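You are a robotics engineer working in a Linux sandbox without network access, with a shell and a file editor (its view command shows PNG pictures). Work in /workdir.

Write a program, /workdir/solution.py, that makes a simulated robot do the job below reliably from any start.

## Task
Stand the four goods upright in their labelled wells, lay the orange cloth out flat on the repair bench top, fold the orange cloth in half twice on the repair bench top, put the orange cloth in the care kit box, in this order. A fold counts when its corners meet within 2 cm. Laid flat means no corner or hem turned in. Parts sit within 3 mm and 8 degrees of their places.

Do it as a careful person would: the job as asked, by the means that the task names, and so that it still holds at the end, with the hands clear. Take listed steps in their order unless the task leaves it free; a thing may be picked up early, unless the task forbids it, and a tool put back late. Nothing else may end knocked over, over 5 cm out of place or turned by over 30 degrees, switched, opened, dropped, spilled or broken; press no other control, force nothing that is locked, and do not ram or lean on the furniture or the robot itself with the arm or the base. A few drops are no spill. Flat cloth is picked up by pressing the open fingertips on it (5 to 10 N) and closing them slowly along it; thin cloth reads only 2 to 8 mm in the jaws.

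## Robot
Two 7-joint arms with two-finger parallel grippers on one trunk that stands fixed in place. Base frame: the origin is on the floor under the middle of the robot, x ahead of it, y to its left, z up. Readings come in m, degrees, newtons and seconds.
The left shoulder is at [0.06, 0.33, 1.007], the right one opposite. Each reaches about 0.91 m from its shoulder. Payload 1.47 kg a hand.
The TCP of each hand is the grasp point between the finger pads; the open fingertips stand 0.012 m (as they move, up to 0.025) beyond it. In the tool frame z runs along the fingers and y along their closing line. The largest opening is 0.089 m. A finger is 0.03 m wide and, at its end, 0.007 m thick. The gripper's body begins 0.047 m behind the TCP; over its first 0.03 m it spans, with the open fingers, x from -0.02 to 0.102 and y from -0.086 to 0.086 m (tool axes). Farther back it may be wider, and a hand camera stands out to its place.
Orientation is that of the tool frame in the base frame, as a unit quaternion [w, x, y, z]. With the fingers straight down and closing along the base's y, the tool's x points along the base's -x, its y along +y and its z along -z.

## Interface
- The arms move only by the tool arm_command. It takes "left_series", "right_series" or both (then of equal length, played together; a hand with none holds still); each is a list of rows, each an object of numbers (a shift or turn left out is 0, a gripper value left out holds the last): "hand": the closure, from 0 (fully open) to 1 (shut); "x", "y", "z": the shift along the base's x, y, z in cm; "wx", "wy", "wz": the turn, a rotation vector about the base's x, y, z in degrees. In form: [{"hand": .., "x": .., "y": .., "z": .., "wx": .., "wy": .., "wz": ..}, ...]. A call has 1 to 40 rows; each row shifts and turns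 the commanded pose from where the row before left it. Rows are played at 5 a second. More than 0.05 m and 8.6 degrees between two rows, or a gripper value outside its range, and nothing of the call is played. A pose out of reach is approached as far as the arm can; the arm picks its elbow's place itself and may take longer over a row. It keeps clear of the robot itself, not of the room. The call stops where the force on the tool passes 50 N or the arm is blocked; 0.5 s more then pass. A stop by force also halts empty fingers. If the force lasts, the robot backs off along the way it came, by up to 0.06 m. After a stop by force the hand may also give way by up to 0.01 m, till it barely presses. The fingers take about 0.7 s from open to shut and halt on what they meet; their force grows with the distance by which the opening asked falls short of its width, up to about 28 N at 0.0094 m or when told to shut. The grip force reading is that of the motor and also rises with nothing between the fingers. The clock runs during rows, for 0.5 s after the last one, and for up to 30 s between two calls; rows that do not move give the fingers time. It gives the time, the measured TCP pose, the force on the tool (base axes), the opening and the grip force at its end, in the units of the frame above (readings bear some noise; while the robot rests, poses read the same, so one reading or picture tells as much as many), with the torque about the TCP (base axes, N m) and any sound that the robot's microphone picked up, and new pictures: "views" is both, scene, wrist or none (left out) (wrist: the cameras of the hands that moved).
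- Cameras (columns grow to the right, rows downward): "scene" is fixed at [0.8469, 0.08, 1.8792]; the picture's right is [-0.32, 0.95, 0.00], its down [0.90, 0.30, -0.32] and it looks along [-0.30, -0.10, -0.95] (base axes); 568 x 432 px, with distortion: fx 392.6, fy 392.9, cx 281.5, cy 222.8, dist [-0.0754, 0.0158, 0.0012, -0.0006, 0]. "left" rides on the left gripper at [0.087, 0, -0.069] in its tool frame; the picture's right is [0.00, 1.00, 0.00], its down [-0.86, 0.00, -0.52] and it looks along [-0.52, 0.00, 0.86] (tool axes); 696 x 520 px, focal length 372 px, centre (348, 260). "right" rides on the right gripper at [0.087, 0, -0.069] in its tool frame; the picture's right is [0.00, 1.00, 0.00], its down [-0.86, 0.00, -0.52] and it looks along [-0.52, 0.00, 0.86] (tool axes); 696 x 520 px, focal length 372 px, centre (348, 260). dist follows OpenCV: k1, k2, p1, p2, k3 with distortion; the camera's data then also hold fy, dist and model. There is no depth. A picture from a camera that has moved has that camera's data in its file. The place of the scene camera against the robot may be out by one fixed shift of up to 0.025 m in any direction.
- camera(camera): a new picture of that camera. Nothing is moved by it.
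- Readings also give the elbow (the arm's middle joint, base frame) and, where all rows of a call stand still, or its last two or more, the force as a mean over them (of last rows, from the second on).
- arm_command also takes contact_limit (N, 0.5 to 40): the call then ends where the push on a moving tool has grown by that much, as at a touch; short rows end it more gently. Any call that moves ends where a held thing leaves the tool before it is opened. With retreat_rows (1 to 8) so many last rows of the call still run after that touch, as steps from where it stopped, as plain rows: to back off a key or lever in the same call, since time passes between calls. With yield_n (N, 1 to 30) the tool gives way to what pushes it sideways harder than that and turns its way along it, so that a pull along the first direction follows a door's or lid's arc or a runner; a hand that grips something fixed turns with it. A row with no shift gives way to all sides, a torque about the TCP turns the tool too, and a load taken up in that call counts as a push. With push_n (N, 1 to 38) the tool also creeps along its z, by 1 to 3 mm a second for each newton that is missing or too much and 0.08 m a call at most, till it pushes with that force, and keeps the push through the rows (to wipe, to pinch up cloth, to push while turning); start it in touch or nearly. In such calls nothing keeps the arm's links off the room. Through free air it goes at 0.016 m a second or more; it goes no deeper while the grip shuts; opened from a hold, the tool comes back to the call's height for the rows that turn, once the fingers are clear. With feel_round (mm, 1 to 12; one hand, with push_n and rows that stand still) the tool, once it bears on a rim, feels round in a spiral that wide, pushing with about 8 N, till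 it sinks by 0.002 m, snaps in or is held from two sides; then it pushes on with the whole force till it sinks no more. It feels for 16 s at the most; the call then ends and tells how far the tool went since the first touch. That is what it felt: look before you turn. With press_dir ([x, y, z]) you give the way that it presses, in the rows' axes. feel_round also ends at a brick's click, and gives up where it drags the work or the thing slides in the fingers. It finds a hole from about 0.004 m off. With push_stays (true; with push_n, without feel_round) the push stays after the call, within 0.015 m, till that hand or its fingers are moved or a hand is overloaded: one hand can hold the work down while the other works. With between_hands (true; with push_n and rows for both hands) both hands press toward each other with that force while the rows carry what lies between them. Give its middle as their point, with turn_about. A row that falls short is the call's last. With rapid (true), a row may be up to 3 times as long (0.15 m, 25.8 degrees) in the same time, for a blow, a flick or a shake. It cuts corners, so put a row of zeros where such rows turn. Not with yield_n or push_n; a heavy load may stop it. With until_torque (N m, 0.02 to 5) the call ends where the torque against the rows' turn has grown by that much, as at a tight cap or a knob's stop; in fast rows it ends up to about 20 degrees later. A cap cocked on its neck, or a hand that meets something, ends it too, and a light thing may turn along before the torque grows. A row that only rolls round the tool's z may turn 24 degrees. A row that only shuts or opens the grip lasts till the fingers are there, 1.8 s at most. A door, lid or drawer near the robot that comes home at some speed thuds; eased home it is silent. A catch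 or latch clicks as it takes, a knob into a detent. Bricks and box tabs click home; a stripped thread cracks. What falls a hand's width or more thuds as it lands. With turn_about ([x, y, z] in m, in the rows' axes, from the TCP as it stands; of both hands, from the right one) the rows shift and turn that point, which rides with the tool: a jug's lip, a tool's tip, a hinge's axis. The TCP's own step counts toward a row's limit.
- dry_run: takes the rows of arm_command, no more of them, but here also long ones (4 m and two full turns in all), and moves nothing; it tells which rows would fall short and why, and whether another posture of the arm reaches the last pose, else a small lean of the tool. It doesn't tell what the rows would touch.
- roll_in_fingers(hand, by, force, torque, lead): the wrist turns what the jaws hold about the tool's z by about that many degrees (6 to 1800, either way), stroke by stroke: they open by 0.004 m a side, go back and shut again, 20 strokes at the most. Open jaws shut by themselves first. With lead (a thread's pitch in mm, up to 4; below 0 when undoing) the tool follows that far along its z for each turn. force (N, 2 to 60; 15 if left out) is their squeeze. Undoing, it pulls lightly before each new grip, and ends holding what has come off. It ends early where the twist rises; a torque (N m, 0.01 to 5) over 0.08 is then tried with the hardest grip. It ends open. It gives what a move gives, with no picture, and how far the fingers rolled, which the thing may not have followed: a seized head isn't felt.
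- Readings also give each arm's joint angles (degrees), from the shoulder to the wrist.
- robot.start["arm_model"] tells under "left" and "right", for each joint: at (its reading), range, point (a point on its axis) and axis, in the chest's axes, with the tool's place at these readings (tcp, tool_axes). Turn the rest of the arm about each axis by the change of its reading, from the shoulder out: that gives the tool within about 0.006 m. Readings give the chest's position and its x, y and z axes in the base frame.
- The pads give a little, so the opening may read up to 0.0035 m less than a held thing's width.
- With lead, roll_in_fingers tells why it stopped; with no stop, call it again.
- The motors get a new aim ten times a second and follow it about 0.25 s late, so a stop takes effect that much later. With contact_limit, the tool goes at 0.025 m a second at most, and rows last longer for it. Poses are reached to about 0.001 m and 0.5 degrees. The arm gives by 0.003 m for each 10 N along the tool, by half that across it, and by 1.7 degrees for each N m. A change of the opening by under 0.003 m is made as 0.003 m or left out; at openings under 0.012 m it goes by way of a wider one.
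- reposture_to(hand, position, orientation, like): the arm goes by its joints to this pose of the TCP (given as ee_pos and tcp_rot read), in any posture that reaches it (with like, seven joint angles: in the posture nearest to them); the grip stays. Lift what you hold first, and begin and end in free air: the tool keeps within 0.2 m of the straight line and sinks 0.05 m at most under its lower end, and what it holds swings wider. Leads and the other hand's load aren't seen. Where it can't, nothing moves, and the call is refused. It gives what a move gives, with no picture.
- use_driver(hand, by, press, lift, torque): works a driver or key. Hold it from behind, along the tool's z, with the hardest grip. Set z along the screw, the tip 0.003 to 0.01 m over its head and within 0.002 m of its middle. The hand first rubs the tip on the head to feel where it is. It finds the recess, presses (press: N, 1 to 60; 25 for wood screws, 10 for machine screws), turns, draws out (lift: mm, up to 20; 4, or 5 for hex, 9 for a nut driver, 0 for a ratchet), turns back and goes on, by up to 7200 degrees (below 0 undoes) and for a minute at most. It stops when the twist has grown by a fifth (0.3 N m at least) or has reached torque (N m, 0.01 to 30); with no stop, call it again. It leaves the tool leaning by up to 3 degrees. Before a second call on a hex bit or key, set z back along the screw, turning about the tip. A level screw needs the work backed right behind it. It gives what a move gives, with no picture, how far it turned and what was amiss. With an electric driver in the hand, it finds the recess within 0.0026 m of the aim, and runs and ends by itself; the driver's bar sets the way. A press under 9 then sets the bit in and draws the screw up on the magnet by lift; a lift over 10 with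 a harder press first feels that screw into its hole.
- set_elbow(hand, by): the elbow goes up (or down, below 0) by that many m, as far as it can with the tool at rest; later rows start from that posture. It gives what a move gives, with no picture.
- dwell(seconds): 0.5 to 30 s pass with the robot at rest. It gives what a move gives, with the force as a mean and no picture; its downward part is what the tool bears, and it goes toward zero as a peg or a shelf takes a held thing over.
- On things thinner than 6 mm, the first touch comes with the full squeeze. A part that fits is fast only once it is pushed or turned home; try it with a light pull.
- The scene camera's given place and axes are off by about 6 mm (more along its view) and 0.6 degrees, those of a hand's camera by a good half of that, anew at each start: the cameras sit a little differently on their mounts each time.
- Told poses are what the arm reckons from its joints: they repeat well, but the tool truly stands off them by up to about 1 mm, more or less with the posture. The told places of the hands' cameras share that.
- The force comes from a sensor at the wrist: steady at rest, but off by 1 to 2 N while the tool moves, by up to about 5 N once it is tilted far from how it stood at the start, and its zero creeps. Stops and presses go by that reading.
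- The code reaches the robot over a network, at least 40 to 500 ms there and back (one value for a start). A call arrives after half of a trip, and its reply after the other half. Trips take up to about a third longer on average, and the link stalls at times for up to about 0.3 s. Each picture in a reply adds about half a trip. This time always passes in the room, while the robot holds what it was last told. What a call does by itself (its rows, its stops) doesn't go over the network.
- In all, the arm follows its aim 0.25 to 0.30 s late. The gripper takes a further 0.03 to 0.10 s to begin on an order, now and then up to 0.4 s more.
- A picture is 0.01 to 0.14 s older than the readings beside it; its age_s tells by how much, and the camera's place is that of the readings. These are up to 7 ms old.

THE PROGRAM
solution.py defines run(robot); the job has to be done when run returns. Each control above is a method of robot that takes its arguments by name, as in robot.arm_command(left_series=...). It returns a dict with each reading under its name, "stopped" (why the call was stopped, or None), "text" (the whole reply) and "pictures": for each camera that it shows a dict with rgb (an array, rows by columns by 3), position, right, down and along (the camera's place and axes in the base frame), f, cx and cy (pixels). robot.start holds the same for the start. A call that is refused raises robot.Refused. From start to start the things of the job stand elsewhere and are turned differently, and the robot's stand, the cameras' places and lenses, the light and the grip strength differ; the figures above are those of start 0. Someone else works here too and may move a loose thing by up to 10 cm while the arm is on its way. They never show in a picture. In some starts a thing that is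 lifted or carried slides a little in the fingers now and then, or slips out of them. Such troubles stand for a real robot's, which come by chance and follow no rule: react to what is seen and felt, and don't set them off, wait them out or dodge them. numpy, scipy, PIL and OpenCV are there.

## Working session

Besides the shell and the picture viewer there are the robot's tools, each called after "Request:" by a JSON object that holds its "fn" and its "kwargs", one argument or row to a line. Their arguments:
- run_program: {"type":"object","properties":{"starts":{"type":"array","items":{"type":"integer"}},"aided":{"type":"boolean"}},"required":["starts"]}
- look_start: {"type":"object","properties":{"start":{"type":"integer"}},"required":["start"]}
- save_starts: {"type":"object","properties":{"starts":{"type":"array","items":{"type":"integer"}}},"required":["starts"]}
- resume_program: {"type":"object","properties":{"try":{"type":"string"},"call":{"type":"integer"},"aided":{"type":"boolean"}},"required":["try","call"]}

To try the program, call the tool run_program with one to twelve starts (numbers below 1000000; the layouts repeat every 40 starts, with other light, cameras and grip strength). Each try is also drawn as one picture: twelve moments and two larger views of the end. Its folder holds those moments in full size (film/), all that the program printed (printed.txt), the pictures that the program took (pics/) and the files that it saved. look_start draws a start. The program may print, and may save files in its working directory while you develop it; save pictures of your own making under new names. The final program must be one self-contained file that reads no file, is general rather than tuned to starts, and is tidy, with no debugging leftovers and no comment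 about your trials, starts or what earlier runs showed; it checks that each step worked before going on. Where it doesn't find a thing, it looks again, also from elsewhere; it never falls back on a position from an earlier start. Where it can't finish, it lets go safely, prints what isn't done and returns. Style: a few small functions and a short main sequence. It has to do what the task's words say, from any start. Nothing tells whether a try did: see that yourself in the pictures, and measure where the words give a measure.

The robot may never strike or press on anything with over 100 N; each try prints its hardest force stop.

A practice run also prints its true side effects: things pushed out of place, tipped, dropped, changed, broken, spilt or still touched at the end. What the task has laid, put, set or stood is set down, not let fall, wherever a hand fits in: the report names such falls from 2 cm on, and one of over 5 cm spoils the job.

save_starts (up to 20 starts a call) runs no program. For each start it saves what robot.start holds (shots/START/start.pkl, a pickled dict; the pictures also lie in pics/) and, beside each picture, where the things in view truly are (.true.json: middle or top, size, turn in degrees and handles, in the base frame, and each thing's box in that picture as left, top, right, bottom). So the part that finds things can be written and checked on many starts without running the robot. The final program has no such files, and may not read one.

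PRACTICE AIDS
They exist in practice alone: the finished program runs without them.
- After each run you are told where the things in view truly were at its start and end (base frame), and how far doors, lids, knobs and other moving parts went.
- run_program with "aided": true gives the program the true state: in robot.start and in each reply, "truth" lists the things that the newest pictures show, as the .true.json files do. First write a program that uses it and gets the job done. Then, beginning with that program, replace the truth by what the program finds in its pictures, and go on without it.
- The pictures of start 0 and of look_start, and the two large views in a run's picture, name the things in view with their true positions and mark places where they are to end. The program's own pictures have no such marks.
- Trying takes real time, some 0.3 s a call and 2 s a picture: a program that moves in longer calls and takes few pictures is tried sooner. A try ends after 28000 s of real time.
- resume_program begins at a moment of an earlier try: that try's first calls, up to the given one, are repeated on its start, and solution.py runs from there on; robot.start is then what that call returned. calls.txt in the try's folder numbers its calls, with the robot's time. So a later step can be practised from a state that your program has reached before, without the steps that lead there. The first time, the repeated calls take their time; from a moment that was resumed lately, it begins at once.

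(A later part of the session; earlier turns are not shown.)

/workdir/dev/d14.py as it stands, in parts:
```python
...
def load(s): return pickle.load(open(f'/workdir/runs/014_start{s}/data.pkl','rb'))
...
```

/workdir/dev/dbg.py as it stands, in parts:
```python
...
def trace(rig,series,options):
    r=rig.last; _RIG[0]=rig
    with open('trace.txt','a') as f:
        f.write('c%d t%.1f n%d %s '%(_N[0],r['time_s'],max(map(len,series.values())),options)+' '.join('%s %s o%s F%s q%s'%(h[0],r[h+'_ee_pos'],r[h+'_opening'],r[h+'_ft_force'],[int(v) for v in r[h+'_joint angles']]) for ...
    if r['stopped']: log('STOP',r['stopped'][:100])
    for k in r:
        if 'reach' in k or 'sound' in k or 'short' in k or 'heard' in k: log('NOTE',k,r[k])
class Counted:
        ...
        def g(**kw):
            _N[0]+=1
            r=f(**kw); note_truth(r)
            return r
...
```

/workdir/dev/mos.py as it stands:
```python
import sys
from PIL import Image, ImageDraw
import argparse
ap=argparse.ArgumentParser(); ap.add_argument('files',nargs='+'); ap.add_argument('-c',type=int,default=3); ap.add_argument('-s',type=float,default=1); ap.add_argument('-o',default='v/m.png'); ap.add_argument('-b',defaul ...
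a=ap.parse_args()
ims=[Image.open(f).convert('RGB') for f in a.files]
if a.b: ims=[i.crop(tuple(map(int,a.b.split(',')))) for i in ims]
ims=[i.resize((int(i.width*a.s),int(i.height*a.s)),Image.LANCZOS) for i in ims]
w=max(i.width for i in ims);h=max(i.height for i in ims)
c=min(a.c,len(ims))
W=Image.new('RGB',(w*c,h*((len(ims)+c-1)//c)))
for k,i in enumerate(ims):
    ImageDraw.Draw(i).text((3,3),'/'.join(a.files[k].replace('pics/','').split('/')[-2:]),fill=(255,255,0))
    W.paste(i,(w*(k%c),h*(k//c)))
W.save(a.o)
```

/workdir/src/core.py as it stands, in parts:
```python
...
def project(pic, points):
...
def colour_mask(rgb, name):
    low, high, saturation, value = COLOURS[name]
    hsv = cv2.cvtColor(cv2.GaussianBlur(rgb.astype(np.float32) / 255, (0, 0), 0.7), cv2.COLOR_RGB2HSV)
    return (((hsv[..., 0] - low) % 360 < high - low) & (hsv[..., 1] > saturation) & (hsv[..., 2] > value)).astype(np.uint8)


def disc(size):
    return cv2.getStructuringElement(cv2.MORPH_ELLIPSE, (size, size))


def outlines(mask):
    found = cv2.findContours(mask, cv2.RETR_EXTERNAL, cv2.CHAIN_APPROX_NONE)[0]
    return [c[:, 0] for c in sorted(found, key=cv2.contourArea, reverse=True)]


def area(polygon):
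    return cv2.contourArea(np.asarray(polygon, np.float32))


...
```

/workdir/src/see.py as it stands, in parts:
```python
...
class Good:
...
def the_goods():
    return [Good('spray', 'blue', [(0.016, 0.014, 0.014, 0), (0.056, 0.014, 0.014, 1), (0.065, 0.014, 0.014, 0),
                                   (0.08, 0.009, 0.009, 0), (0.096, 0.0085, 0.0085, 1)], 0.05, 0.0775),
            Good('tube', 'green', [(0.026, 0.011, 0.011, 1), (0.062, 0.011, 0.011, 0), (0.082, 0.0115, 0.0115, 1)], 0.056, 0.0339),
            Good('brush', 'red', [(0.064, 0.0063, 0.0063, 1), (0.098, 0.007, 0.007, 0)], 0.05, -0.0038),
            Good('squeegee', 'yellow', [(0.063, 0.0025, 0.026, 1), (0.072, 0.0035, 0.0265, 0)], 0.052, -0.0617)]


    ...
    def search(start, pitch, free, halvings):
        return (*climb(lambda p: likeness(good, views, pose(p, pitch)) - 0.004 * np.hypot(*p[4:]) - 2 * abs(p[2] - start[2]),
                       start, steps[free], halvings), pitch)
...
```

```bash
cd /workdir && grep -E 'MOVE|TROUBLE|NOTE|set |no move|taken' runs/015_start13/log.txt | cut -c1-190 | head -34
```

```text
[c23 t45 r69] MOVE spray lay right pick [0.6914, -0.2771, 0.7858] -3.0000 [0.0, 0.0] to [0.7174, -0.1854, 0.774] 132.4744 [0.0, -0.0]
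[c26 t56 r82] taken spray 0.91 tilt 89 err [-1.5, 0.2, -0.4] true [0.691, -0.278, 0.774] tilt 90 o 0.0888 0.0276 F [ 0.  -0.2  0.1]
[c28 t64 r95] set spray 0.91 tilt 89 err [0.4, -1.2, -0.6] true [0.685, -0.149, 0.774] tilt 90 o 0.0888 0.0276 F [ 0.1 -0.3 -0.1]
[c34 t76 r113] MOVE spray lay right pick [0.684, -0.1482, 0.7858] -47.0000 [0.0, 0.0] to [0.7789, -0.1445, 0.774] -23.9848 [0.0, 0.0]
[c37 t86 r126] taken spray 0.92 tilt 90 err [0.5, -1.0, -2.1] true [0.685, -0.149, 0.774] tilt 90 o 0.0888 0.0276 F [ 0.  -0.1  0.1]
[c39 t91 r133] set spray 0.92 tilt 90 err [-0.2, -0.3, 2.1] true [0.735, -0.124, 0.777] tilt 85 o 0.0888 0.0272 F [ 0.  -0.3  0. ]
[c45 t101 r151] MOVE spray lay right pick [0.7328, -0.1233, 0.7858] -23.0000 [0.0, 0.0] to [0.7789, -0.1445, 0.774] -23.9848 [0.0, 0.0]
[c48 t112 r165] taken spray 0.92 tilt 89 err [0.9, -0.4, -4.0] true [0.734, -0.124, 0.774] tilt 90 o 0.0888 0.0276 F [-0.2  0.2  0.2]
[c50 t116 r172] set spray 0.92 tilt 90 err [0.8, -0.6, -4.0] true [0.734, -0.125, 0.774] tilt 90 o 0.0888 0.0276 F [-0.2  0.3  0.1]
[c57 t129 r194] MOVE tube well left pick [0.5812, -0.1533, 0.8237] -45.0000 [17.6777, -17.6777] to [0.7498, 0.3124, 0.764] 0.1250 [24.9999, 0.0545]
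[c60 t138 r205] taken tube 0.90 tilt 0 err [-0.5, 0.5, -2.3] true [0.585, -0.157, 0.801] tilt 0 o 0.0224 0.0444 F [-0.7 -0.5  0.8]
[c74 t164 r246] MOVE brush well left pick [0.5821, -0.3404, 0.8243] -45.0000 [31.8198, -31.8198] to [0.751, 0.2756, 0.764] -5.0625 [44.8245, -3.9709]
[c77 t172 r257] taken brush 0.72 tilt 0 err [-1.0, 0.3, 0.0] true [0.588, -0.346, 0.815] tilt 0 o 0.0127 0.0444 F [-1.1 -1.   0.9]
[c78 t177 r265] TROUBLE stopped in row 20 (left hand): the held thing left the tool; the commanded pose is now the measured one
[c86 t190 r287] no move brush None
[c108 t233 r358] no move brush None
[c113 t242 r373] MOVE squeegee stand right pick [0.5788, -0.4145, 0.8326] -6.0000 [18.6473, -1.9599] to [0.76, -0.025, 0.76] -26.8947 [22.296, -11.3088]
[c116 t251 r383] taken squeegee 0.88 tilt 6 err [0.9, -0.1, 5.0] yawerr 0.0 true [0.58, -0.414, 0.802] tilt 0 o 0.0888 0.0528 F [-0.1 -0.2  0.3]
[c118 t256 r393] set squeegee 0.88 tilt 0 err [0.7, -0.2, 10.5] yawerr 0.1 true [0.759, -0.025, 0.796] tilt 5 o 0.0888 0.0528 F [-0.2 -0.4  0.2]
[c125 t269 r414] no move squeegee None
[c130 t280 r430] no move squeegee None
[c134 t288 r443] MOVE spray lay right pick [0.7322, -0.1238, 0.7858] -24.0000 [0.0, 0.0] to [0.7789, -0.1445, 0.774] -23.9848 [0.0, 0.0]
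[c137 t298 r456] taken spray 0.92 tilt 90 err [0.1, 0.5, -2.5] true [0.735, -0.126, 0.774] tilt 90 o 0.0888 0.0272 F [-0.2 -0.1 -0.1]
[c139 t302 r463] set spray 0.92 tilt 89 err [0.6, 0.5, -2.5] true [0.734, -0.125, 0.774] tilt 90 o 0.0888 0.0272 F [-0.2 -0.2  0. ]
[c145 t312 r479] MOVE spray lay right pick [0.7325, -0.1234, 0.7858] -24.0000 [0.0, 0.0] to [0.7789, -0.1445, 0.774] -23.9848 [0.0, 0.0]
[c148 t323 r491] taken spray 0.92 tilt 90 err [1.1, -0.1, -1.8] true [0.733, -0.124, 0.774] tilt 90 o 0.0888 0.0272 F [0. 0. 0.]
[c150 t327 r497] set spray 0.92 tilt 90 err [0.6, -0.4, -1.6] true [0.735, -0.124, 0.774] tilt 90 o 0.0888 0.0272 F [ 0.   0.  -0.2]
[c156 t337 r512] MOVE spray lay right pick [0.733, -0.1229, 0.7858] -23.0000 [0.0, 0.0] to [0.7789, -0.1445, 0.774] -23.9848 [0.0, 0.0]
[c159 t347 r524] taken spray 0.92 tilt 90 err [-0.3, 0.5, -1.9] true [0.735, -0.124, 0.774] tilt 90 o 0.0888 0.0272 F [-0.1 -0.3 -0.1]
[c161 t351 r529] set spray 0.92 tilt 89 err [0.3, 0.1, 6.4] true [0.735, -0.125, 0.776] tilt 88 o 0.0888 0.0276 F [ 0.2 -0.3 -0.2]
[c168 t364 r545] MOVE brush lay left pick [0.6776, 0.1234, 0.7859] -2.0000 [0.0, 0.0] to [0.7527, 0.0759, 0.7663] -29.4912 [0.0, 0.0]
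[c171 t374 r555] taken brush 0.85 tilt 90 err [-38.5, 1.6, -2.0] true [0.717, 0.122, 0.767] tilt 89 o 0.0127 0.0435 F [-0.2 -0.2 -0.1]
[c173 t379 r564] set brush 0.85 tilt 90 err [-33.5, 19.7, -2.0] true [0.743, 0.08, 0.767] tilt 89 o 0.0127 0.0435 F [ 0.1 -0.4  0.4]
[c179 t388 r577] no move brush None
```

```bash
cd /workdir && python3 - <<'E'
import re
for h in 'lr':
    out=[]
    for l in open('runs/015_start0/trace.txt'):
        m=re.search(r'^(c\d+).* %s \[([^\]]*)\] o\S+ F\[[^\]]*\] q\[([^\]]*)\]'%h,l)
        if m: out.append(m.group(1)+' '+','.join('%.2f'%float(v) for v in m.group(2).split(','))+' q '+m.group(3).replace(' ',''))
    print(h); print('\n'.join(out[:26] if h=='l' else out[:22]))
E
grep -E '^c7[4-9]' runs/015_start13/trace.txt | cut -c1-200; ls runs/015_start13 | head -30 | tr '\n' ' '
```

```text
l
c3 0.61,0.28,1.11 q 1,-6,4,111,-3,47,7
c5 0.58,0.28,0.84 q 4,10,0,142,-5,-4,4
c7 0.41,0.63,1.06 q -17,-4,-22,106,-1,77,-39
c11 0.61,0.28,1.11 q 0,-6,6,110,-2,48,7
c13 0.41,0.46,1.06 q -8,-24,-10,127,-2,72,-18
c21 0.49,-0.01,0.91 q 36,5,-2,131,80,24,-106
c23 0.38,-0.13,0.91 q 140,50,-78,129,29,16,40
c25 0.54,-0.16,0.92 q 75,34,-35,94,30,34,-18
c26 0.54,-0.16,0.82 q 69,42,-26,96,37,23,-23
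c27 0.54,-0.16,0.82 q 69,42,-26,96,37,23,-23
c28 0.75,0.36,0.86 q 31,41,-40,94,48,33,-32
c30 0.75,0.36,0.86 q 31,42,-40,94,48,32,-32
c31 0.75,0.36,0.82 q 28,45,-36,94,51,28,-35
c32 0.75,0.36,0.82 q 28,45,-36,94,51,28,-35
c33 0.75,0.36,0.92 q 34,38,-45,92,42,38,-28
c34 0.60,0.42,0.91 q 16,6,-30,130,82,27,-107
c36 0.62,0.25,0.91 q 93,59,-81,126,48,22,26
c38 0.41,0.46,1.06 q 112,31,-144,126,21,77,-39
c51 0.68,0.08,0.91 q 153,-36,-129,111,12,8,-55
c53 0.62,-0.07,0.91 q 175,-56,-108,94,-102,74,100
c55 0.78,-0.05,0.91 q 175,-83,-89,56,-99,62,25
c56 0.78,-0.05,0.82 q 175,-90,-93,57,-103,54,27
c57 0.78,-0.05,0.82 q 175,-90,-93,57,-103,54,27
c58 0.78,-0.05,0.91 q 175,-83,-90,56,-97,61,25
c60 0.75,0.31,0.86 q 165,-72,-108,55,-97,101,115
c61 0.75,0.31,0.83 q 163,-74,-109,59,-98,98,118
r
c8 0.59,0.26,0.84 q 39,54,12,68,-18,26,10
c10 0.41,-0.29,1.06 q 4,-24,1,125,0,79,5
c14 0.59,-0.08,1.13 q 11,3,18,93,-15,61,34
c16 0.70,-0.22,0.97 q 0,39,15,62,-9,79,-16
c18 0.71,-0.32,0.97 q -1,37,3,64,-2,78,31
c20 0.41,-0.46,1.06 q -14,-24,-6,127,-1,72,-19
c39 0.66,-0.40,0.91 q -7,28,0,86,0,64,-22
c41 0.64,-0.47,0.92 q -4,27,-11,88,5,64,27
c43 0.59,-0.42,0.92 q -1,2,-8,132,-5,20,10
c44 0.59,-0.42,0.83 q -1,15,-8,135,-4,4,10
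c45 0.59,-0.42,0.82 q -1,15,-8,135,-5,4,10
c46 0.78,-0.05,0.85 q 18,52,5,67,-9,34,9
c47 0.78,-0.05,0.82 q 18,54,4,67,-9,32,9
c48 0.78,-0.05,0.82 q 18,54,4,67,-9,32,9
c49 0.78,-0.05,0.92 q 18,48,5,63,-8,43,8
c50 0.41,-0.46,1.06 q -9,-24,-9,127,-2,72,-18
c77 0.41,-0.46,1.06 q -9,-24,-9,127,-2,73,-18
c78 0.41,-0.46,1.06 q -9,-24,-9,127,-2,73,-18
c88 0.41,-0.46,1.06 q -9,-24,-9,127,-2,72,-17
c89 0.41,-0.46,1.06 q -9,-24,-9,127,-2,73,-18
c99 0.41,-0.46,1.06 q -9,-24,-9,127,-2,72,-17
c100 0.41,-0.46,1.06 q -9,-24,-10,126,-2,73,-18
c75 t166.8 n8 {} l [0.5826, -0.3406, 0.9122] o0.0284 F[-1.3, -1.1, 1.0] q[73, 68, -44, 51, 51, 28, -11] [[0.545, 0.006, 0.761], [0.627, -0.085, 0.761], [0.541, -0.038, 0.773], [0.594, 0.13, 0.761]]
c76 t170.9 n4 {'contact_limit': 6} l [0.5814, -0.3405, 0.8241] o0.0284 F[-1.3, -1.4, 0.9] q[71, 76, -38, 49, 52, 20, -13] [[0.545, 0.006, 0.761], [0.627, -0.085, 0.761], [0.541, -0.038, 0.773], [0.594
c77 t172.1 n2 {} l [0.5815, -0.3402, 0.8238] o0.0127 F[-1.1, -1.0, 0.9] q[71, 76, -38, 49, 52, 20, -13] [[0.545, 0.006, 0.761], [0.627, -0.085, 0.761], [0.541, -0.038, 0.773], [0.594, 0.13, 0.761]]
c78 t176.7 n26 {} l [0.7104, 0.1514, 0.9373] o0.0 F[-1.1, -0.4, 0.8] q[61, 32, -47, 107, 69, 13, -48] [[0.545, 0.006, 0.761], [0.627, -0.085, 0.761], [0.541, -0.038, 0.773], [0.594, 0.13, 0.761]]
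c79 t178.3 n2 {} l [0.7108, 0.1515, 0.9371] o0.012 F[-1.3, -0.5, 0.8] q[61, 32, -47, 107, 69, 13, -48] [[0.545, 0.006, 0.761], [0.627, -0.085, 0.761], [0.541, -0.038, 0.773], [0.594, 0.13, 0.761]]
calls.txt film film.png log.txt look_019.pkl look_023.pkl look_034.pkl look_045.pkl look_057.pkl look_070.pkl look_074.pkl look_086.pkl look_091.pkl look_095.pkl look_099.pkl look_104.pkl look_108.pkl look_113.pkl look_125.pkl look_130.pkl look_134.pkl look_145.pkl look_156.pkl look_168.pkl look_179.pkl look_183.pkl look_188.pkl look_192.pkl look_196.pkl pics 
```

```bash
cd /workdir && cat dev/off.py dev/e2.py; cat src/cloth.py; cat dev/t1.py
```

```text
import sys,time; sys.path.insert(0,'dev')
from d14 import *
exec(open('src/core.py').read()); exec(open('src/see.py').read())
np.set_printoptions(precision=1,suppress=True,linewidth=200)
def log(*a): pass
class FR:
    def __init__(s): s.mount={h:np.zeros(4) for h in HANDS}
    def pose(s,h): return s.x['pose'][h]
    def opening(s,h): return s.x['opening'][h]
    def pic(s,x): s.x=x; return remounted(dict(x['pic'],rgb=balanced(x['pic'])),s.mount[x['hand']])
# offline planner test on true poses of all layouts
import json,pickle,time,os
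exec(open('solution.py').read())
def log(*a): pass
np.set_printoptions(precision=2,suppress=True)
class R: pass
for s in range(40):
    r=R(); r.start=pickle.load(open(f'shots/{s}/start.pkl','rb')); rig=Rig(r); b=Bench()
    L=[v for v in json.load(open(f'shots/{s}/pics/000_scene.true.json')).values() if isinstance(v,list)][0]
    get=lambda n:[t for t in L if n in t['name']][0]
    b.box=np.array([0.65,get('kit')['top'][1],0])
    br=get('brush'); c=np.array(get('cloth')['corners']+get('cloth')['own_corners'])[:,:2]
    W=np.random.RandomState(0).dirichlet(np.ones(8)*0.2,400)@c
    st=np.array(br['centre'][:2])+np.array(list(product(np.arange(-.143,.107,.01),np.arange(-.045,.046,.01))))@turn(UP*br['yaw'])[:2,:2].T
    b.clutter=np.r_[np.insert(W,2,0.82,1),np.insert(st,2,0.775,1)]
    for g in b.goods:
        t=get(g.name); a=turn(UP*(t['yaw']-90))
        if t['tilt']>9:
            if (np.array(t['centre'])-br['centre'])[0]*a[0,0]<0: a=a@turn(UP*180)
            a=a@turn([0,90,0])
        g.pose=(np.array(t['centre'])-a[:,2]*g.length/2,a)
    o='';t0=time.time()
    for g in [g for _ in range(2) for g in b.goods for _ in range(3)]:
        if b.is_seated(g): continue
        m=plan_move(rig,b,g)
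        if not m: o+=' %s:NONE'%g.name[:2]; continue
        y,l=yaw_and_lean(m[2][1]); y2,l2=yaw_and_lean(within(m[4],relative(g.pose,m[2]))[1])
        if m[0]!='well' or g.pose[1][2,2]<0.9 or abs(y)>60: o+=' %s:%s%s%s(%d,%d>%d,%d)'%(g.name[:2],'LY' if g.pose[1][2,2]<0.9 else '',m[0][0],m[1][0].upper(),y,round(l@heading(y)),y2,round(l2@heading(y2)))
        g.pose=m[4]
    print(s,o,'OK' if all(map(b.is_seated,b.goods)) else 'FAIL',int(time.time()-t0))
# ---------------------------------------------------------------- seeing the cloth

SIDE = 0.29         # side of the square cloth
INSET = 0.014       # from a corner of the cloth to where it is pinched


def cloth_outline(rig, hand, spot, height=0.36, yaw=0.0, tag=''):
    """Looks straight down on `spot` and returns the cloth's outline on the bench, anticlockwise, a point a mm."""
    axes = attitude(yaw, 28 * heading(yaw))
    rig.move({hand: [rig.reaching(hand, above(spot - 0.02 * heading(yaw), height), yaw, 28 * heading(yaw))]}, opening=OPEN)
    plan = Plan(rig.picture(hand), (0.38, spot[1] - 0.35), (0.95, spot[1] + 0.35), 0.002)
    rig.plan = plan  #D
    mask = cv2.morphologyEx(colour_mask(plan.rgb, 'orange'), cv2.MORPH_CLOSE, disc(5))
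    found = outlines(cv2.morphologyEx(mask, cv2.MORPH_OPEN, disc(3)))
    if not found or area(found[0]) < 3000:
        raise Trouble('the cloth is not in view')
    return resampled(plan.place(found[0]))


def resampled(outline):
    if cv2.contourArea(outline.astype(np.float32), True) < 0:
        outline = outline[::-1]
    outline = np.mean([np.roll(outline, k, 0) for k in (-1, 0, 1)], 0)
    closed = np.r_[outline, outline[:1]]
    length = np.r_[0, np.cumsum(np.linalg.norm(np.diff(closed, axis=0), axis=1))]
    return np.stack([np.interp(np.arange(0, length[-1], 0.001), length, c) for c in closed.T], 1)


def straight_run(outline, start, way):
    """The end of the straight stretch of the outline that begins at index `start`."""
    points = outline[(start + way * np.arange(min(340, len(outline) // 2))) % len(outline)] - outline[start]
    for n in range(12, len(points), 2):
        along = unit(points[n])
        if np.abs(points[:n] @ [-along[1], along[0]]).max() > 0.003 + 0.00003 * n:
            break
    return outline[start] + points[n - 4]


class Corner:
    """A sharp point of the outline, with the straight edges that leave it anticlockwise and clockwise."""

    def __init__(self, outline, index):
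        self.point = outline[index]
        self.ends = [straight_run(outline, index, way) for way in (1, -1)]
        self.lengths = [np.linalg.norm(end - self.point) for end in self.ends]
        self.edges = [unit(outline[(index + way * int(np.clip(1000 * n, 15, 50))) % len(outline)]
                           - outline[(index + way * 4) % len(outline)]) for way, n in zip((1, -1), self.lengths)]
        self.angle = (bearing(self.edges[1]) - bearing(self.edges[0])) % 360
        self.inward = heading(bearing(self.edges[0]) + self.angle / 2)
        self.score = (min(min(self.lengths), 0.1) + 0.3 * min(max(self.lengths), 0.1)) * np.exp(-((self.angle - 88) / 25) ** 2)


def corners_of(outline):
    ahead, behind = np.roll(outline, -10, 0) - outline, outline - np.roll(outline, 10, 0)
    bend = wrap(np.degrees(np.arctan2(ahead[:, 1], ahead[:, 0]) - np.arctan2(behind[:, 1], behind[:, 0])))
    peak = np.max([np.roll(bend, k) for k in range(-12, 13)], 0)
    return [Corner(outline, i) for i in np.flatnonzero((bend >= peak) & (bend > min(30, bend.max() - 1)))]


def quadrilateral(outline):
    """The four corners of a roughly oblong outline, anticlockwise from the one that is nearest and most to the left."""
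    box = cv2.boxPoints(cv2.minAreaRect(outline.astype(np.float32)))
    ways = [unit(unit(box[k] - box[k - 1]) + unit(box[k] - box[k - 3])) for k in range(4)]
    ways.sort(key=lambda w: (bearing(w) - 90) % 360)
    return np.array([outline[np.argmax(outline @ w)] for w in ways])


def sides(quad):
    return np.linalg.norm(np.roll(quad, -1, 0) - quad, axis=1)


def is_flat(outline):
    quad = quadrilateral(outline)
    diagonals = np.linalg.norm(quad[:2] - quad[2:], axis=1) / np.sqrt(2)
    log('flat?', area(outline) / SIDE ** 2, sides(quad), diagonals)  #D
    return area(outline) > 0.94 * SIDE ** 2 and min(*sides(quad), *diagonals) > 0.955 * SIDE


# ---------------------------------------------------------------- handling the cloth

def fingertip_pose(rig, hand, spot, height, yaw):
    """Both fingertips at one height over `spot`: if the reach demands a lean, it is about their closing line."""
    way = heading(yaw) * np.sign(heading(yaw) @ heading(rig.azimuth(hand, spot)))
    for lean in range(33):
        axes = attitude(yaw, lean * way)
        edge = np.r_[way * min(lean / 8, 1) * 0.008, 0.014 * np.sin(np.radians(lean))]
        position = above(spot, height) + edge - TIP * axes[:, 2]
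        if rig.stretch(hand, position, axes) < 0.985:
            return position, axes
    return None


def pinch(rig, spots, width=0.04):
    """Each hand presses its fingertips on the cloth at its (place, yaw) and shuts them; returns the hands that missed."""
    poses = {h: fingertip_pose(rig, h, xy, 0.007, yaw) for h, (xy, yaw) in spots.items()}
    rig.move({h: [rig.reaching(h, above(xy, 0.08), yaw, yaw_and_lean(poses[h][1])[1])] for h, (xy, yaw) in spots.items()},
             opening=width)
    rig.move({h: [pose] for h, pose in poses.items()}, step=0.025)
    shutting = [{'hand': closure(w), 'wz': 0.3 * (-1) ** k} for k, w in enumerate(np.linspace(width, 0, 5)[1:])]
    rig.command({h: [{}] * 3 + shutting for h in spots}, push_n=6)
    for hand in spots: log('pinch', hand, spots[hand][0], spots[hand][1], yaw_and_lean(poses[hand][1])[1], rig.tip(hand), rig.opening(hand), rig.force(hand))  #D
    return [h for h in spots if rig.opening(h) < 0.001]


def pinch_edge(rig, grips, width=0.04, inset=INSET):
    """Pinches just inside each (point, inward direction, yaw), a little deeper and wider after each miss."""
    missed = list(grips)
    for more in (0, 0.004, 0.008, 0.012):
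        missed = pinch(rig, {h: (grips[h][0] + (inset + more) * grips[h][1], grips[h][2]) for h in missed}, width + 2 * more)
        if not missed:
            return
        let_go(rig, missed, 0.04)
    raise Trouble('the fingers do not catch the cloth')


def let_go(rig, hands, rise=0.1, width=0.04):
    rig.grip(hands, width)
    rig.move({h: [rig.reaching(h, rig.tip(h) + rise * UP, *yaw_and_lean(rig.pose(h)[1]))] for h in hands}, step=0.03)


def choose_pair(rig, outline, lane):
    """The two corner-like points to lift the cloth by: for each hand its grip and the yaw in which it lays them down."""
    found = [c for c in corners_of(outline) if lane.is_free(c.point)]
    best, best_score = None, -np.inf
    for left in found:
        for right in found:
            span = left.point - right.point
            gap, skew = np.linalg.norm(span), wrap(bearing(span) - 90)
            if gap < 0.12 or abs(skew) > 80:
                continue
            body = skew + 180 * ((outline.mean(0) - left.point) @ heading(skew) < 0)
            joined = any(n > 0.7 * gap and unit(end - a.point) @ unit(b.point - a.point) > 0.97
                         for a, b in ((left, right), (right, left)) if a.score > 0.05 for n, end in zip(a.lengths, a.ends))
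            score = left.score + right.score + 0.04 * joined + 0.1 * min(gap, 0.25) - 0.06 * (gap > 1.1 * SIDE) - 1e-4 * abs(skew)
            grips = {h: corner_grip(rig, h, c, -skew - wrap(bearing(c.inward) - body) - 45 * SIGN[h])
                     for h, c in zip(HANDS, (left, right))}
            if all(grips.values()) and score > best_score:
                best, best_score = grips, score
    return best


def corner_grip(rig, hand, corner, twist):
    """(point, inward, yaw, later yaw) of a pinch along the corner's bisector that leaves the wrist room for `twist`."""
    liked = rig.azimuth(hand, corner.point) + 35 * SIGN[hand]
    for askew in (0, 15, -15, 30, -30, 45, -45):
        yaw = liked + wrap(bearing(corner.inward) + 90 + askew + twist / 2 - liked, 180) - twist / 2
        if fingertip_pose(rig, hand, corner.point, 0.01, yaw):
            return corner.point, corner.inward, yaw, float(np.clip(yaw + twist, -130, 130))
    return None


def both(rig, middle, across, height, yaws):
    return {h: rig.reaching(h, above(middle + SIGN[h] * across / 2, height), yaws[h]) for h in HANDS}


def through(stages):
    return {h: [stage[h] for stage in stages] for h in stages[0]}


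def pull_taut(rig, middle, height, gap, yaws):
    """Parts the hands till the cloth between them begins to pull; returns their distance."""
    slack = None
    while True:
        rig.move(through([both(rig, middle, np.array([0, gap]), height, yaws)]), step=0.03)
        pull = (rig.force('right')[1] - rig.force('left')[1]) / 2
        slack = pull if slack is None else min(slack + 0.1, pull)
        if pull - slack > 0.7 or gap > 1.4 * SIDE:
            log('taut', gap, pull - slack, truth(rig, 'cloth').get('own_corners'))  #D
            return gap - min(0.012, (pull - slack) / 300)
        gap += 0.012 if abs(gap - 0.92 * SIDE) < 0.02 else 0.02


def spread(rig, grips, lane):
    """Lifts the cloth by two points, pulls it taut between them and trails it onto the bench toward the robot."""
    pinch_edge(rig, grips)
    yaws = {h: grips[h][3] for h in HANDS}
    gap = min(0.9 * np.linalg.norm(rig.tip('left') - rig.tip('right')), 0.85 * SIDE)
    lifted = {h: rig.reaching(h, rig.tip(h) + 0.08 * UP, rig.yaw(h)) for h in HANDS}
    middle = np.array([0.68, lane.middle])
    rig.move(through([lifted, both(rig, middle, np.array([0, gap]), SIDE + 0.02, yaws)]), step=0.035)
    gap = pull_taut(rig, middle, SIDE + 0.02, gap, yaws)
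    drop = SIDE if gap < 1.1 * SIDE else 0.8 * SIDE
    way = [(NEAR + drop + 0.04, drop + 0.01, gap), (NEAR + 0.10, 0.075, gap), (NEAR + 0.03, 0.025, min(gap, SIDE)),
           (NEAR + 0.01, 0.006, min(gap, SIDE))]
    stages = [both(rig, np.array([x, lane.middle]), np.array([0, g]), height, yaws) for x, height, g in way]
    rig.move(through(stages[:1]), step=0.02)
    rig.move(through(stages[1:]), step=0.025)
    let_go(rig, HANDS)


def look_at_cloth(rig, lane, tag=''):
    hand = 'left' if lane.middle > 0 else 'right'
    rig.move({OTHER[hand]: [rest_pose(rig, OTHER[hand])]})
    outline = cloth_outline(rig, hand, np.array([0.65, lane.middle]))
    snap(tag, rig.plan, [c.point for c in corners_of(outline) if c.score > 0.01], [], rig)  #D
    return outline


NEAR = 0.505


def flatten(rig, lane):
    for _ in range(5):
        outline = look_at_cloth(rig, lane, 'spread')
        if is_flat(outline):
            return outline
        try:
            spread(rig, choose_pair(rig, outline, lane), lane)
        except Trouble as trouble:
            log('trouble', trouble)  #D
            rig.move({h: [rig.reaching(h, above((0.62, lane.middle + 0.11 * SIGN[h]), 0.08), 45 * SIGN[h])] for h in HANDS})
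            let_go(rig, HANDS)
    raise Trouble('the cloth does not lie flat')


def fold(rig, moves, width=0.04, inset=INSET):
    """Each hand takes the cloth at (point, inward, yaw) over an arch to (point, inward, yaw)."""
    pinch_edge(rig, {h: start for h, (start, _) in moves.items()}, width, inset)
    paths = {}
    for hand, (start, end) in moves.items():
        begin, finish = rig.tip(hand)[:2], end[0] + inset * end[1]
        paths[hand] = [rig.reaching(hand, above(begin + part * (finish - begin), height), start[2] + part * (end[2] - start[2]))
                       for part, height in ((0.1, 0.04), (0.4, 0.11), (0.6, 0.11), (0.92, 0.04), (1, 0.012))]
    rig.move(paths, step=0.02)
    let_go(rig, list(moves))


def first_fold(rig, outline):
    quad = quadrilateral(outline)
    inward = [unit(quad.mean(0) - q) for q in quad]
    fold(rig, {h: ((quad[a], inward[a], bearing(inward[a]) + 90 * SIGN[h]),
                   (quad[b], inward[b], bearing(inward[a]) + 180 * SIGN[h]))
               for h, a, b in (('left', 0, 3), ('right', 1, 2))})


def second_fold(rig, outline):
    quad = quadrilateral(outline)
    edges = {'left': 0.4 * quad[0] + 0.6 * quad[3], 'right': 0.4 * quad[1] + 0.6 * quad[2]}
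    hand = 'left' if quad.mean(0)[1] > 0 else 'right'
    way = unit(edges[OTHER[hand]] - edges[hand])
    yaw = wrap(bearing(way) + 90, 180)
    fold(rig, {hand: ((edges[hand], way, yaw), (edges[OTHER[hand]], -way, yaw))}, 0.05, 0.018)
class Lane:
    def __init__(s, y): s.middle=y
    def is_free(s,p): return abs(p[1]-s.middle)<0.165 and 0.485<p[0]<0.85
def run(robot):
    rig = Rig(Counted(robot))
    lane = Lane(truth(rig, 'care kit')['top'][1] - 0.103 - 0.175)
    take_posture(rig)
    try:
        o = flatten(rig, lane)
        first_fold(rig, o)
        o = look_at_cloth(rig, lane, 'fold1'); log(sides(quadrilateral(o)))
        second_fold(rig, o)
        o = look_at_cloth(rig, lane, 'fold2'); log(sides(quadrilateral(o)))
    except Exception as e:
        import traceback; log(traceback.format_exc()[-300:])
        look_at_cloth(rig, lane, 'end')
```

```bash
cd /workdir && cat > dev/lk.py <<'E'
# python3 dev/lk.py run/look:name ...  -> crops with colour masks
import sys,pickle
exec(open('src/core.py').read()); exec(open('src/see.py').read())
ims=[]
for a in sys.argv[1:]:
    f,n=a.split(':'); r,l=f.split('/')
    D=pickle.load(open(f'runs/{r}/look_{l}.pkl','rb')); g=[g for g in the_goods() if n in g.name][0]
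    t=[t for k,t in D['truth'].items() if g.name in k][0]
    col=[]
    for p in D['pics']:
        m=colour_mask(p['rgb'],g.colour); u,v=project(p,np.array(t['centre'])).astype(int); S=120
        im=cv2.copyMakeBorder(p['rgb'],S,S,S,S,0)[v:v+2*S,u:u+2*S].copy(); mm=cv2.copyMakeBorder(m,S,S,S,S,0)[v:v+2*S,u:u+2*S].copy()
        cv2.drawContours(im,cv2.findContours(mm,cv2.RETR_LIST,1)[0],-1,(255,0,255),1); col.append(im)
    ims.append(np.vstack(col))
cv2.imwrite('v/m.png',np.hstack(ims)[...,::-1])
E
python3 dev/lk.py 015_start1/035:spray 015_start1/112:sq 015_start13/168:brush 015_start13/125:sq 015_start0/130:sq 015_start0/019:brush
```

```text
(no output)
```

View /workdir/v/m.png

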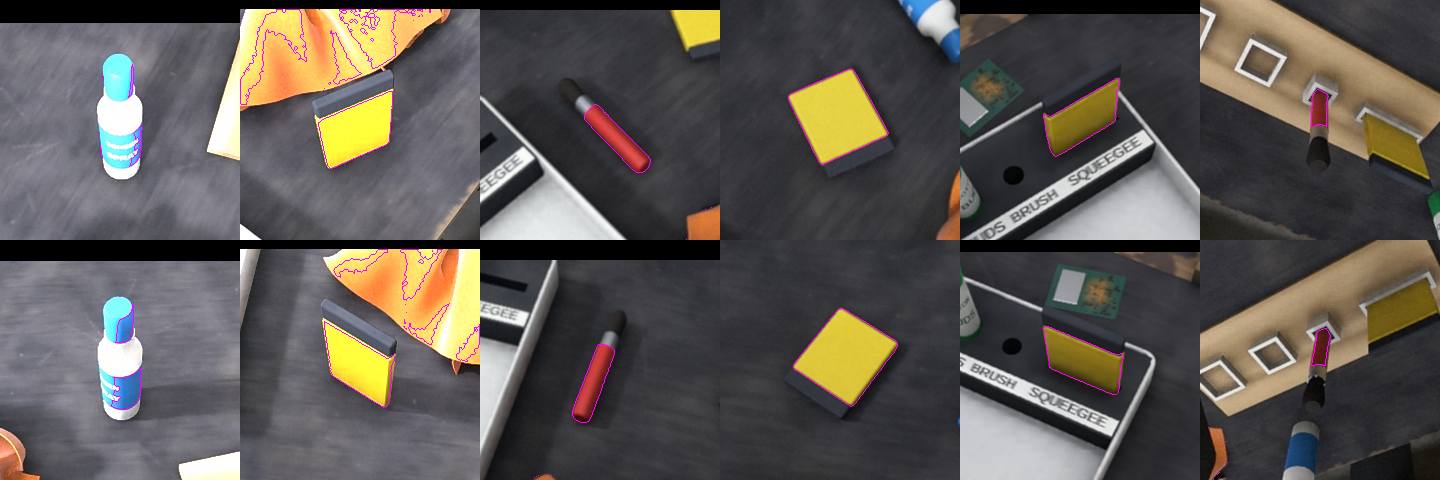

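```bash
cd /workdir && python3 - <<'E'
import glob,cv2,numpy as np
for d in sorted(glob.glob('runs/01[345]_*')):
    o=d[5:].ljust(12)
    for h in ('left','right'):
        F=sorted(glob.glob(f'{d}/pics/*{h}.png'))[:30]
        if not F: continue
        S=np.array([[im.mean(),np.median(im),(im.max(2)>=250).mean()*100] for im in (cv2.imread(f)[::4,::4] for f in F)])
        o+=' | %s n%d mean %d-%d med %d-%d clip %.0f'%(h[0],len(F),S[:,0].min(),S[:,0].max(),S[:,1].min(),S[:,1].max(),S[:,2].max())
    print(o)
E
```

```text
013_start9   | l n15 mean 66-90 med 51-63 clip 2 | r n14 mean 68-92 med 48-72 clip 0
014_start0   | l n9 mean 65-105 med 50-68 clip 0 | r n16 mean 68-116 med 59-131 clip 1
014_start1   | l n9 mean 108-163 med 95-128 clip 42 | r n11 mean 60-80 med 57-70 clip 6
014_start12  | l n9 mean 68-113 med 54-66 clip 7 | r n11 mean 71-88 med 62-76 clip 5
014_start16  | l n9 mean 76-119 med 60-93 clip 6 | r n11 mean 70-81 med 58-71 clip 6
014_start20  | l n9 mean 71-113 med 54-67 clip 7 | r n11 mean 60-77 med 54-64 clip 3
014_start28  | l n9 mean 69-124 med 53-72 clip 8 | r n11 mean 71-95 med 52-81 clip 8
014_start33  | l n9 mean 69-112 med 54-69 clip 7 | r n11 mean 74-91 med 60-77 clip 9
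014_start35  | l n9 mean 65-102 med 52-62 clip 0 | r n11 mean 80-97 med 61-85 clip 7
014_start6   | l n9 mean 76-127 med 57-83 clip 7 | r n11 mean 78-97 med 64-84 clip 4
014_start8   | l n9 mean 66-119 med 49-68 clip 2 | r n11 mean 59-74 med 49-62 clip 0
015_start0   | l n30 mean 51-111 med 44-107 clip 1 | r n9 mean 53-119 med 51-128 clip 0
015_start1   | l n30 mean 100-162 med 84-158 clip 42 | r n19 mean 57-110 med 55-90 clip 6
015_start13  | l n25 mean 56-125 med 47-131 clip 0 | r n30 mean 55-143 med 56-149 clip 18
015_start16  | l n30 mean 59-126 med 51-127 clip 6 | r n9 mean 61-132 med 57-137 clip 6
015_start33  | l n30 mean 58-108 med 50-104 clip 7 | r n7 mean 62-128 med 56-134 clip 6
```

```bash
cd /workdir && ls runs | tr '\n' ' ' | cut -c1-900; echo; python3 - <<'E'
import glob,cv2,numpy as np,pickle
for h in ('left','right','scene'):
    print(h,[int(np.median(pickle.load(open(f'shots/{s}/start.pkl','rb'))['pictures'][h]['rgb'])) for s in range(40)])
D=pickle.load(open('runs/015_start1/look_112.pkl','rb'))
print(sorted(glob.glob('runs/015_start1/pics/*left.png'))[20:26])
E
```

```text
002_start1 004_start0 005_start0 006_start10 006_start22 006_start27 006_start30 007_start15 007_start24 007_start27 007_start30 007_start7 007_start9 008_start10 009_start10 010_start10 011_start10 012_start10 012_start24 012_start27 012_start30 012_start36 012_start9 013_start9 014_start0 014_start1 014_start12 014_start16 014_start20 014_start28 014_start33 014_start35 014_start6 014_start8 015_start0 015_start1 015_start13 015_start16 015_start33 

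left [52, 95, 49, 65, 53, 59, 57, 59, 49, 61, 65, 49, 54, 49, 59, 53, 65, 56, 53, 52, 59, 56, 52, 41, 55, 52, 47, 71, 53, 57, 54, 55, 77, 69, 52, 55, 59, 53, 63, 56]
right [61, 64, 66, 59, 51, 63, 65, 55, 49, 67, 58, 64, 64, 62, 58, 54, 58, 54, 57, 65, 54, 50, 63, 64, 52, 62, 55, 64, 52, 44, 57, 66, 63, 74, 64, 61, 69, 59, 70, 56]
scene [57, 61, 61, 57, 57, 66, 72, 65, 57, 58, 75, 55, 61, 61, 58, 58, 64, 51, 61, 52, 61, 60, 63, 68, 56, 58, 66, 73, 70, 68, 60, 67, 66, 60, 60, 72, 69, 56, 69, 62]
['runs/015_start1/pics/140_left.png', 'runs/015_start1/pics/153_left.png', 'runs/015_start1/pics/156_left.png', 'runs/015_start1/pics/161_left.png', 'runs/015_start1/pics/168_left.png', 'runs/015_start1/pics/170_left.png']
```

```bash
cd /workdir && cat > dev/col.py <<'E'
import glob,pickle
exec(open('src/core.py').read()); exec(open('src/see.py').read())
np.set_printoptions(precision=2,suppress=True,linewidth=200)
from collections import defaultdict
S=defaultdict(list)
for f in sorted(glob.glob('runs/015_*/look_*.pkl')):
    D=pickle.load(open(f,'rb')); key=f.split('/')[1][9:]+D['hand'][0]
    for p in D['pics']:
        hsv=cv2.cvtColor(cv2.GaussianBlur(p['rgb'].astype(np.float32)/255,(0,0),0.7),cv2.COLOR_RGB2HSV)
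        t=[t for k,t in D['truth'].items() if 'squee' in k][0]
        u,v=project(p,np.array(t['centre'])+[0,0,0.005]).astype(int)
        if 20<u<676 and 20<v<330 and 40<hsv[v,u,0]<70: S['yellow',key].append(hsv[v-2:v+3,u-2:u+3].reshape(-1,3))
        m=cv2.morphologyEx(colour_mask(p['rgb'],'orange'),cv2.MORPH_OPEN,disc(9)); o=outlines(m)
        if o and area(o[0])>4000:
            m[:]=0; cv2.fillPoly(m,[o[0]],1); m=cv2.erode(cv2.morphologyEx(m,cv2.MORPH_CLOSE,disc(41)),disc(15))
            S['orange',key].append(hsv[m>0][::7])
for k in sorted(S):
    a=np.concatenate(S[k]); q=np.percentile(a,[1,10,50,90,99],0); print(k,'H',q[:,0].round(),'S',q[:,1],'V',q[:,2])
E
python3 dev/col.py; python3 dev/mos.py $(ls runs/014_start1/pics/*left.png | head -6) -c 3 -s 0.6
```

```text
('orange', '0l') H [15. 19. 22. 23. 24.] S [0.46 0.61 0.75 0.78 0.8 ] V [0.35 0.48 0.59 0.69 0.74]
('orange', '0r') H [21. 22. 23. 23. 24.] S [0.71 0.73 0.76 0.78 0.8 ] V [0.51 0.57 0.67 0.75 0.81]
('orange', '13l') H [17. 20. 23. 25. 26.] S [0.44 0.6  0.73 0.77 0.8 ] V [0.4  0.57 0.74 0.84 0.9 ]
('orange', '13r') H [16. 20. 23. 24. 25.] S [0.46 0.6  0.72 0.77 0.81] V [0.37 0.56 0.83 0.98 1.  ]
('orange', '16l') H [15. 18. 22. 24. 25.] S [0.44 0.55 0.72 0.77 0.8 ] V [0.37 0.55 0.75 0.91 0.99]
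('orange', '16r') H [15. 17. 22. 23. 23.] S [0.48 0.63 0.73 0.79 0.97] V [0.35 0.44 0.71 0.89 0.97]
('orange', '1l') H [13. 16. 22. 27. 42.] S [0.41 0.55 0.7  0.76 0.86] V [0.38 0.64 0.9  1.   1.  ]
('orange', '1r') H [13. 18. 21. 23. 27.] S [0.47 0.62 0.75 0.8  0.9 ] V [0.21 0.36 0.55 0.76 1.  ]
('orange', '33l') H [14. 18. 21. 24. 25.] S [0.45 0.6  0.72 0.77 0.84] V [0.26 0.55 0.75 0.9  0.95]
('orange', '33r') H [15. 19. 23. 25. 25.] S [0.43 0.62 0.74 0.78 0.89] V [0.36 0.52 0.88 0.98 1.  ]
('yellow', '0l') H [46. 47. 49. 50. 50.] S [0.71 0.73 0.79 0.85 0.86] V [0.44 0.48 0.57 0.86 0.89]
('yellow', '0r') H [44. 45. 46. 47. 48.] S [0.79 0.79 0.83 0.84 0.85] V [0.43 0.43 0.56 0.57 0.58]
('yellow', '13l') H [45. 46. 52. 53. 53.] S [0.66 0.69 0.74 0.84 0.86] V [0.37 0.51 0.86 0.92 0.93]
('yellow', '13r') H [45. 47. 54. 60. 60.] S [0.52 0.58 0.63 0.83 0.85] V [0.42 0.53 1.   1.   1.  ]
('yellow', '16l') H [47. 48. 49. 50. 50.] S [0.74 0.75 0.76 0.84 0.85] V [0.47 0.59 0.67 0.75 0.81]
('yellow', '16r') H [44. 45. 46. 46. 46.] S [0.74 0.75 0.78 0.84 0.86] V [0.51 0.52 0.59 0.62 0.62]
('yellow', '1l') H [46. 47. 47. 60. 60.] S [0.74 0.75 0.76 0.77 0.78] V [0.85 0.88 0.96 1.   1.  ]
('yellow', '1r') H [ 45.  45.  47.  51. 107.] S [0.16 0.61 0.79 0.83 0.83] V [0.17 0.54 0.67 0.91 0.95]
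('yellow', '33l') H [46. 48. 49. 49. 51.] S [0.48 0.77 0.78 0.84 0.85] V [0.19 0.61 0.73 0.81 0.87]
('yellow', '33r') H [47. 48. 49. 50. 50.] S [0.76 0.77 0.81 0.82 0.82] V [0.62 0.62 0.65 0.74 0.74]
```

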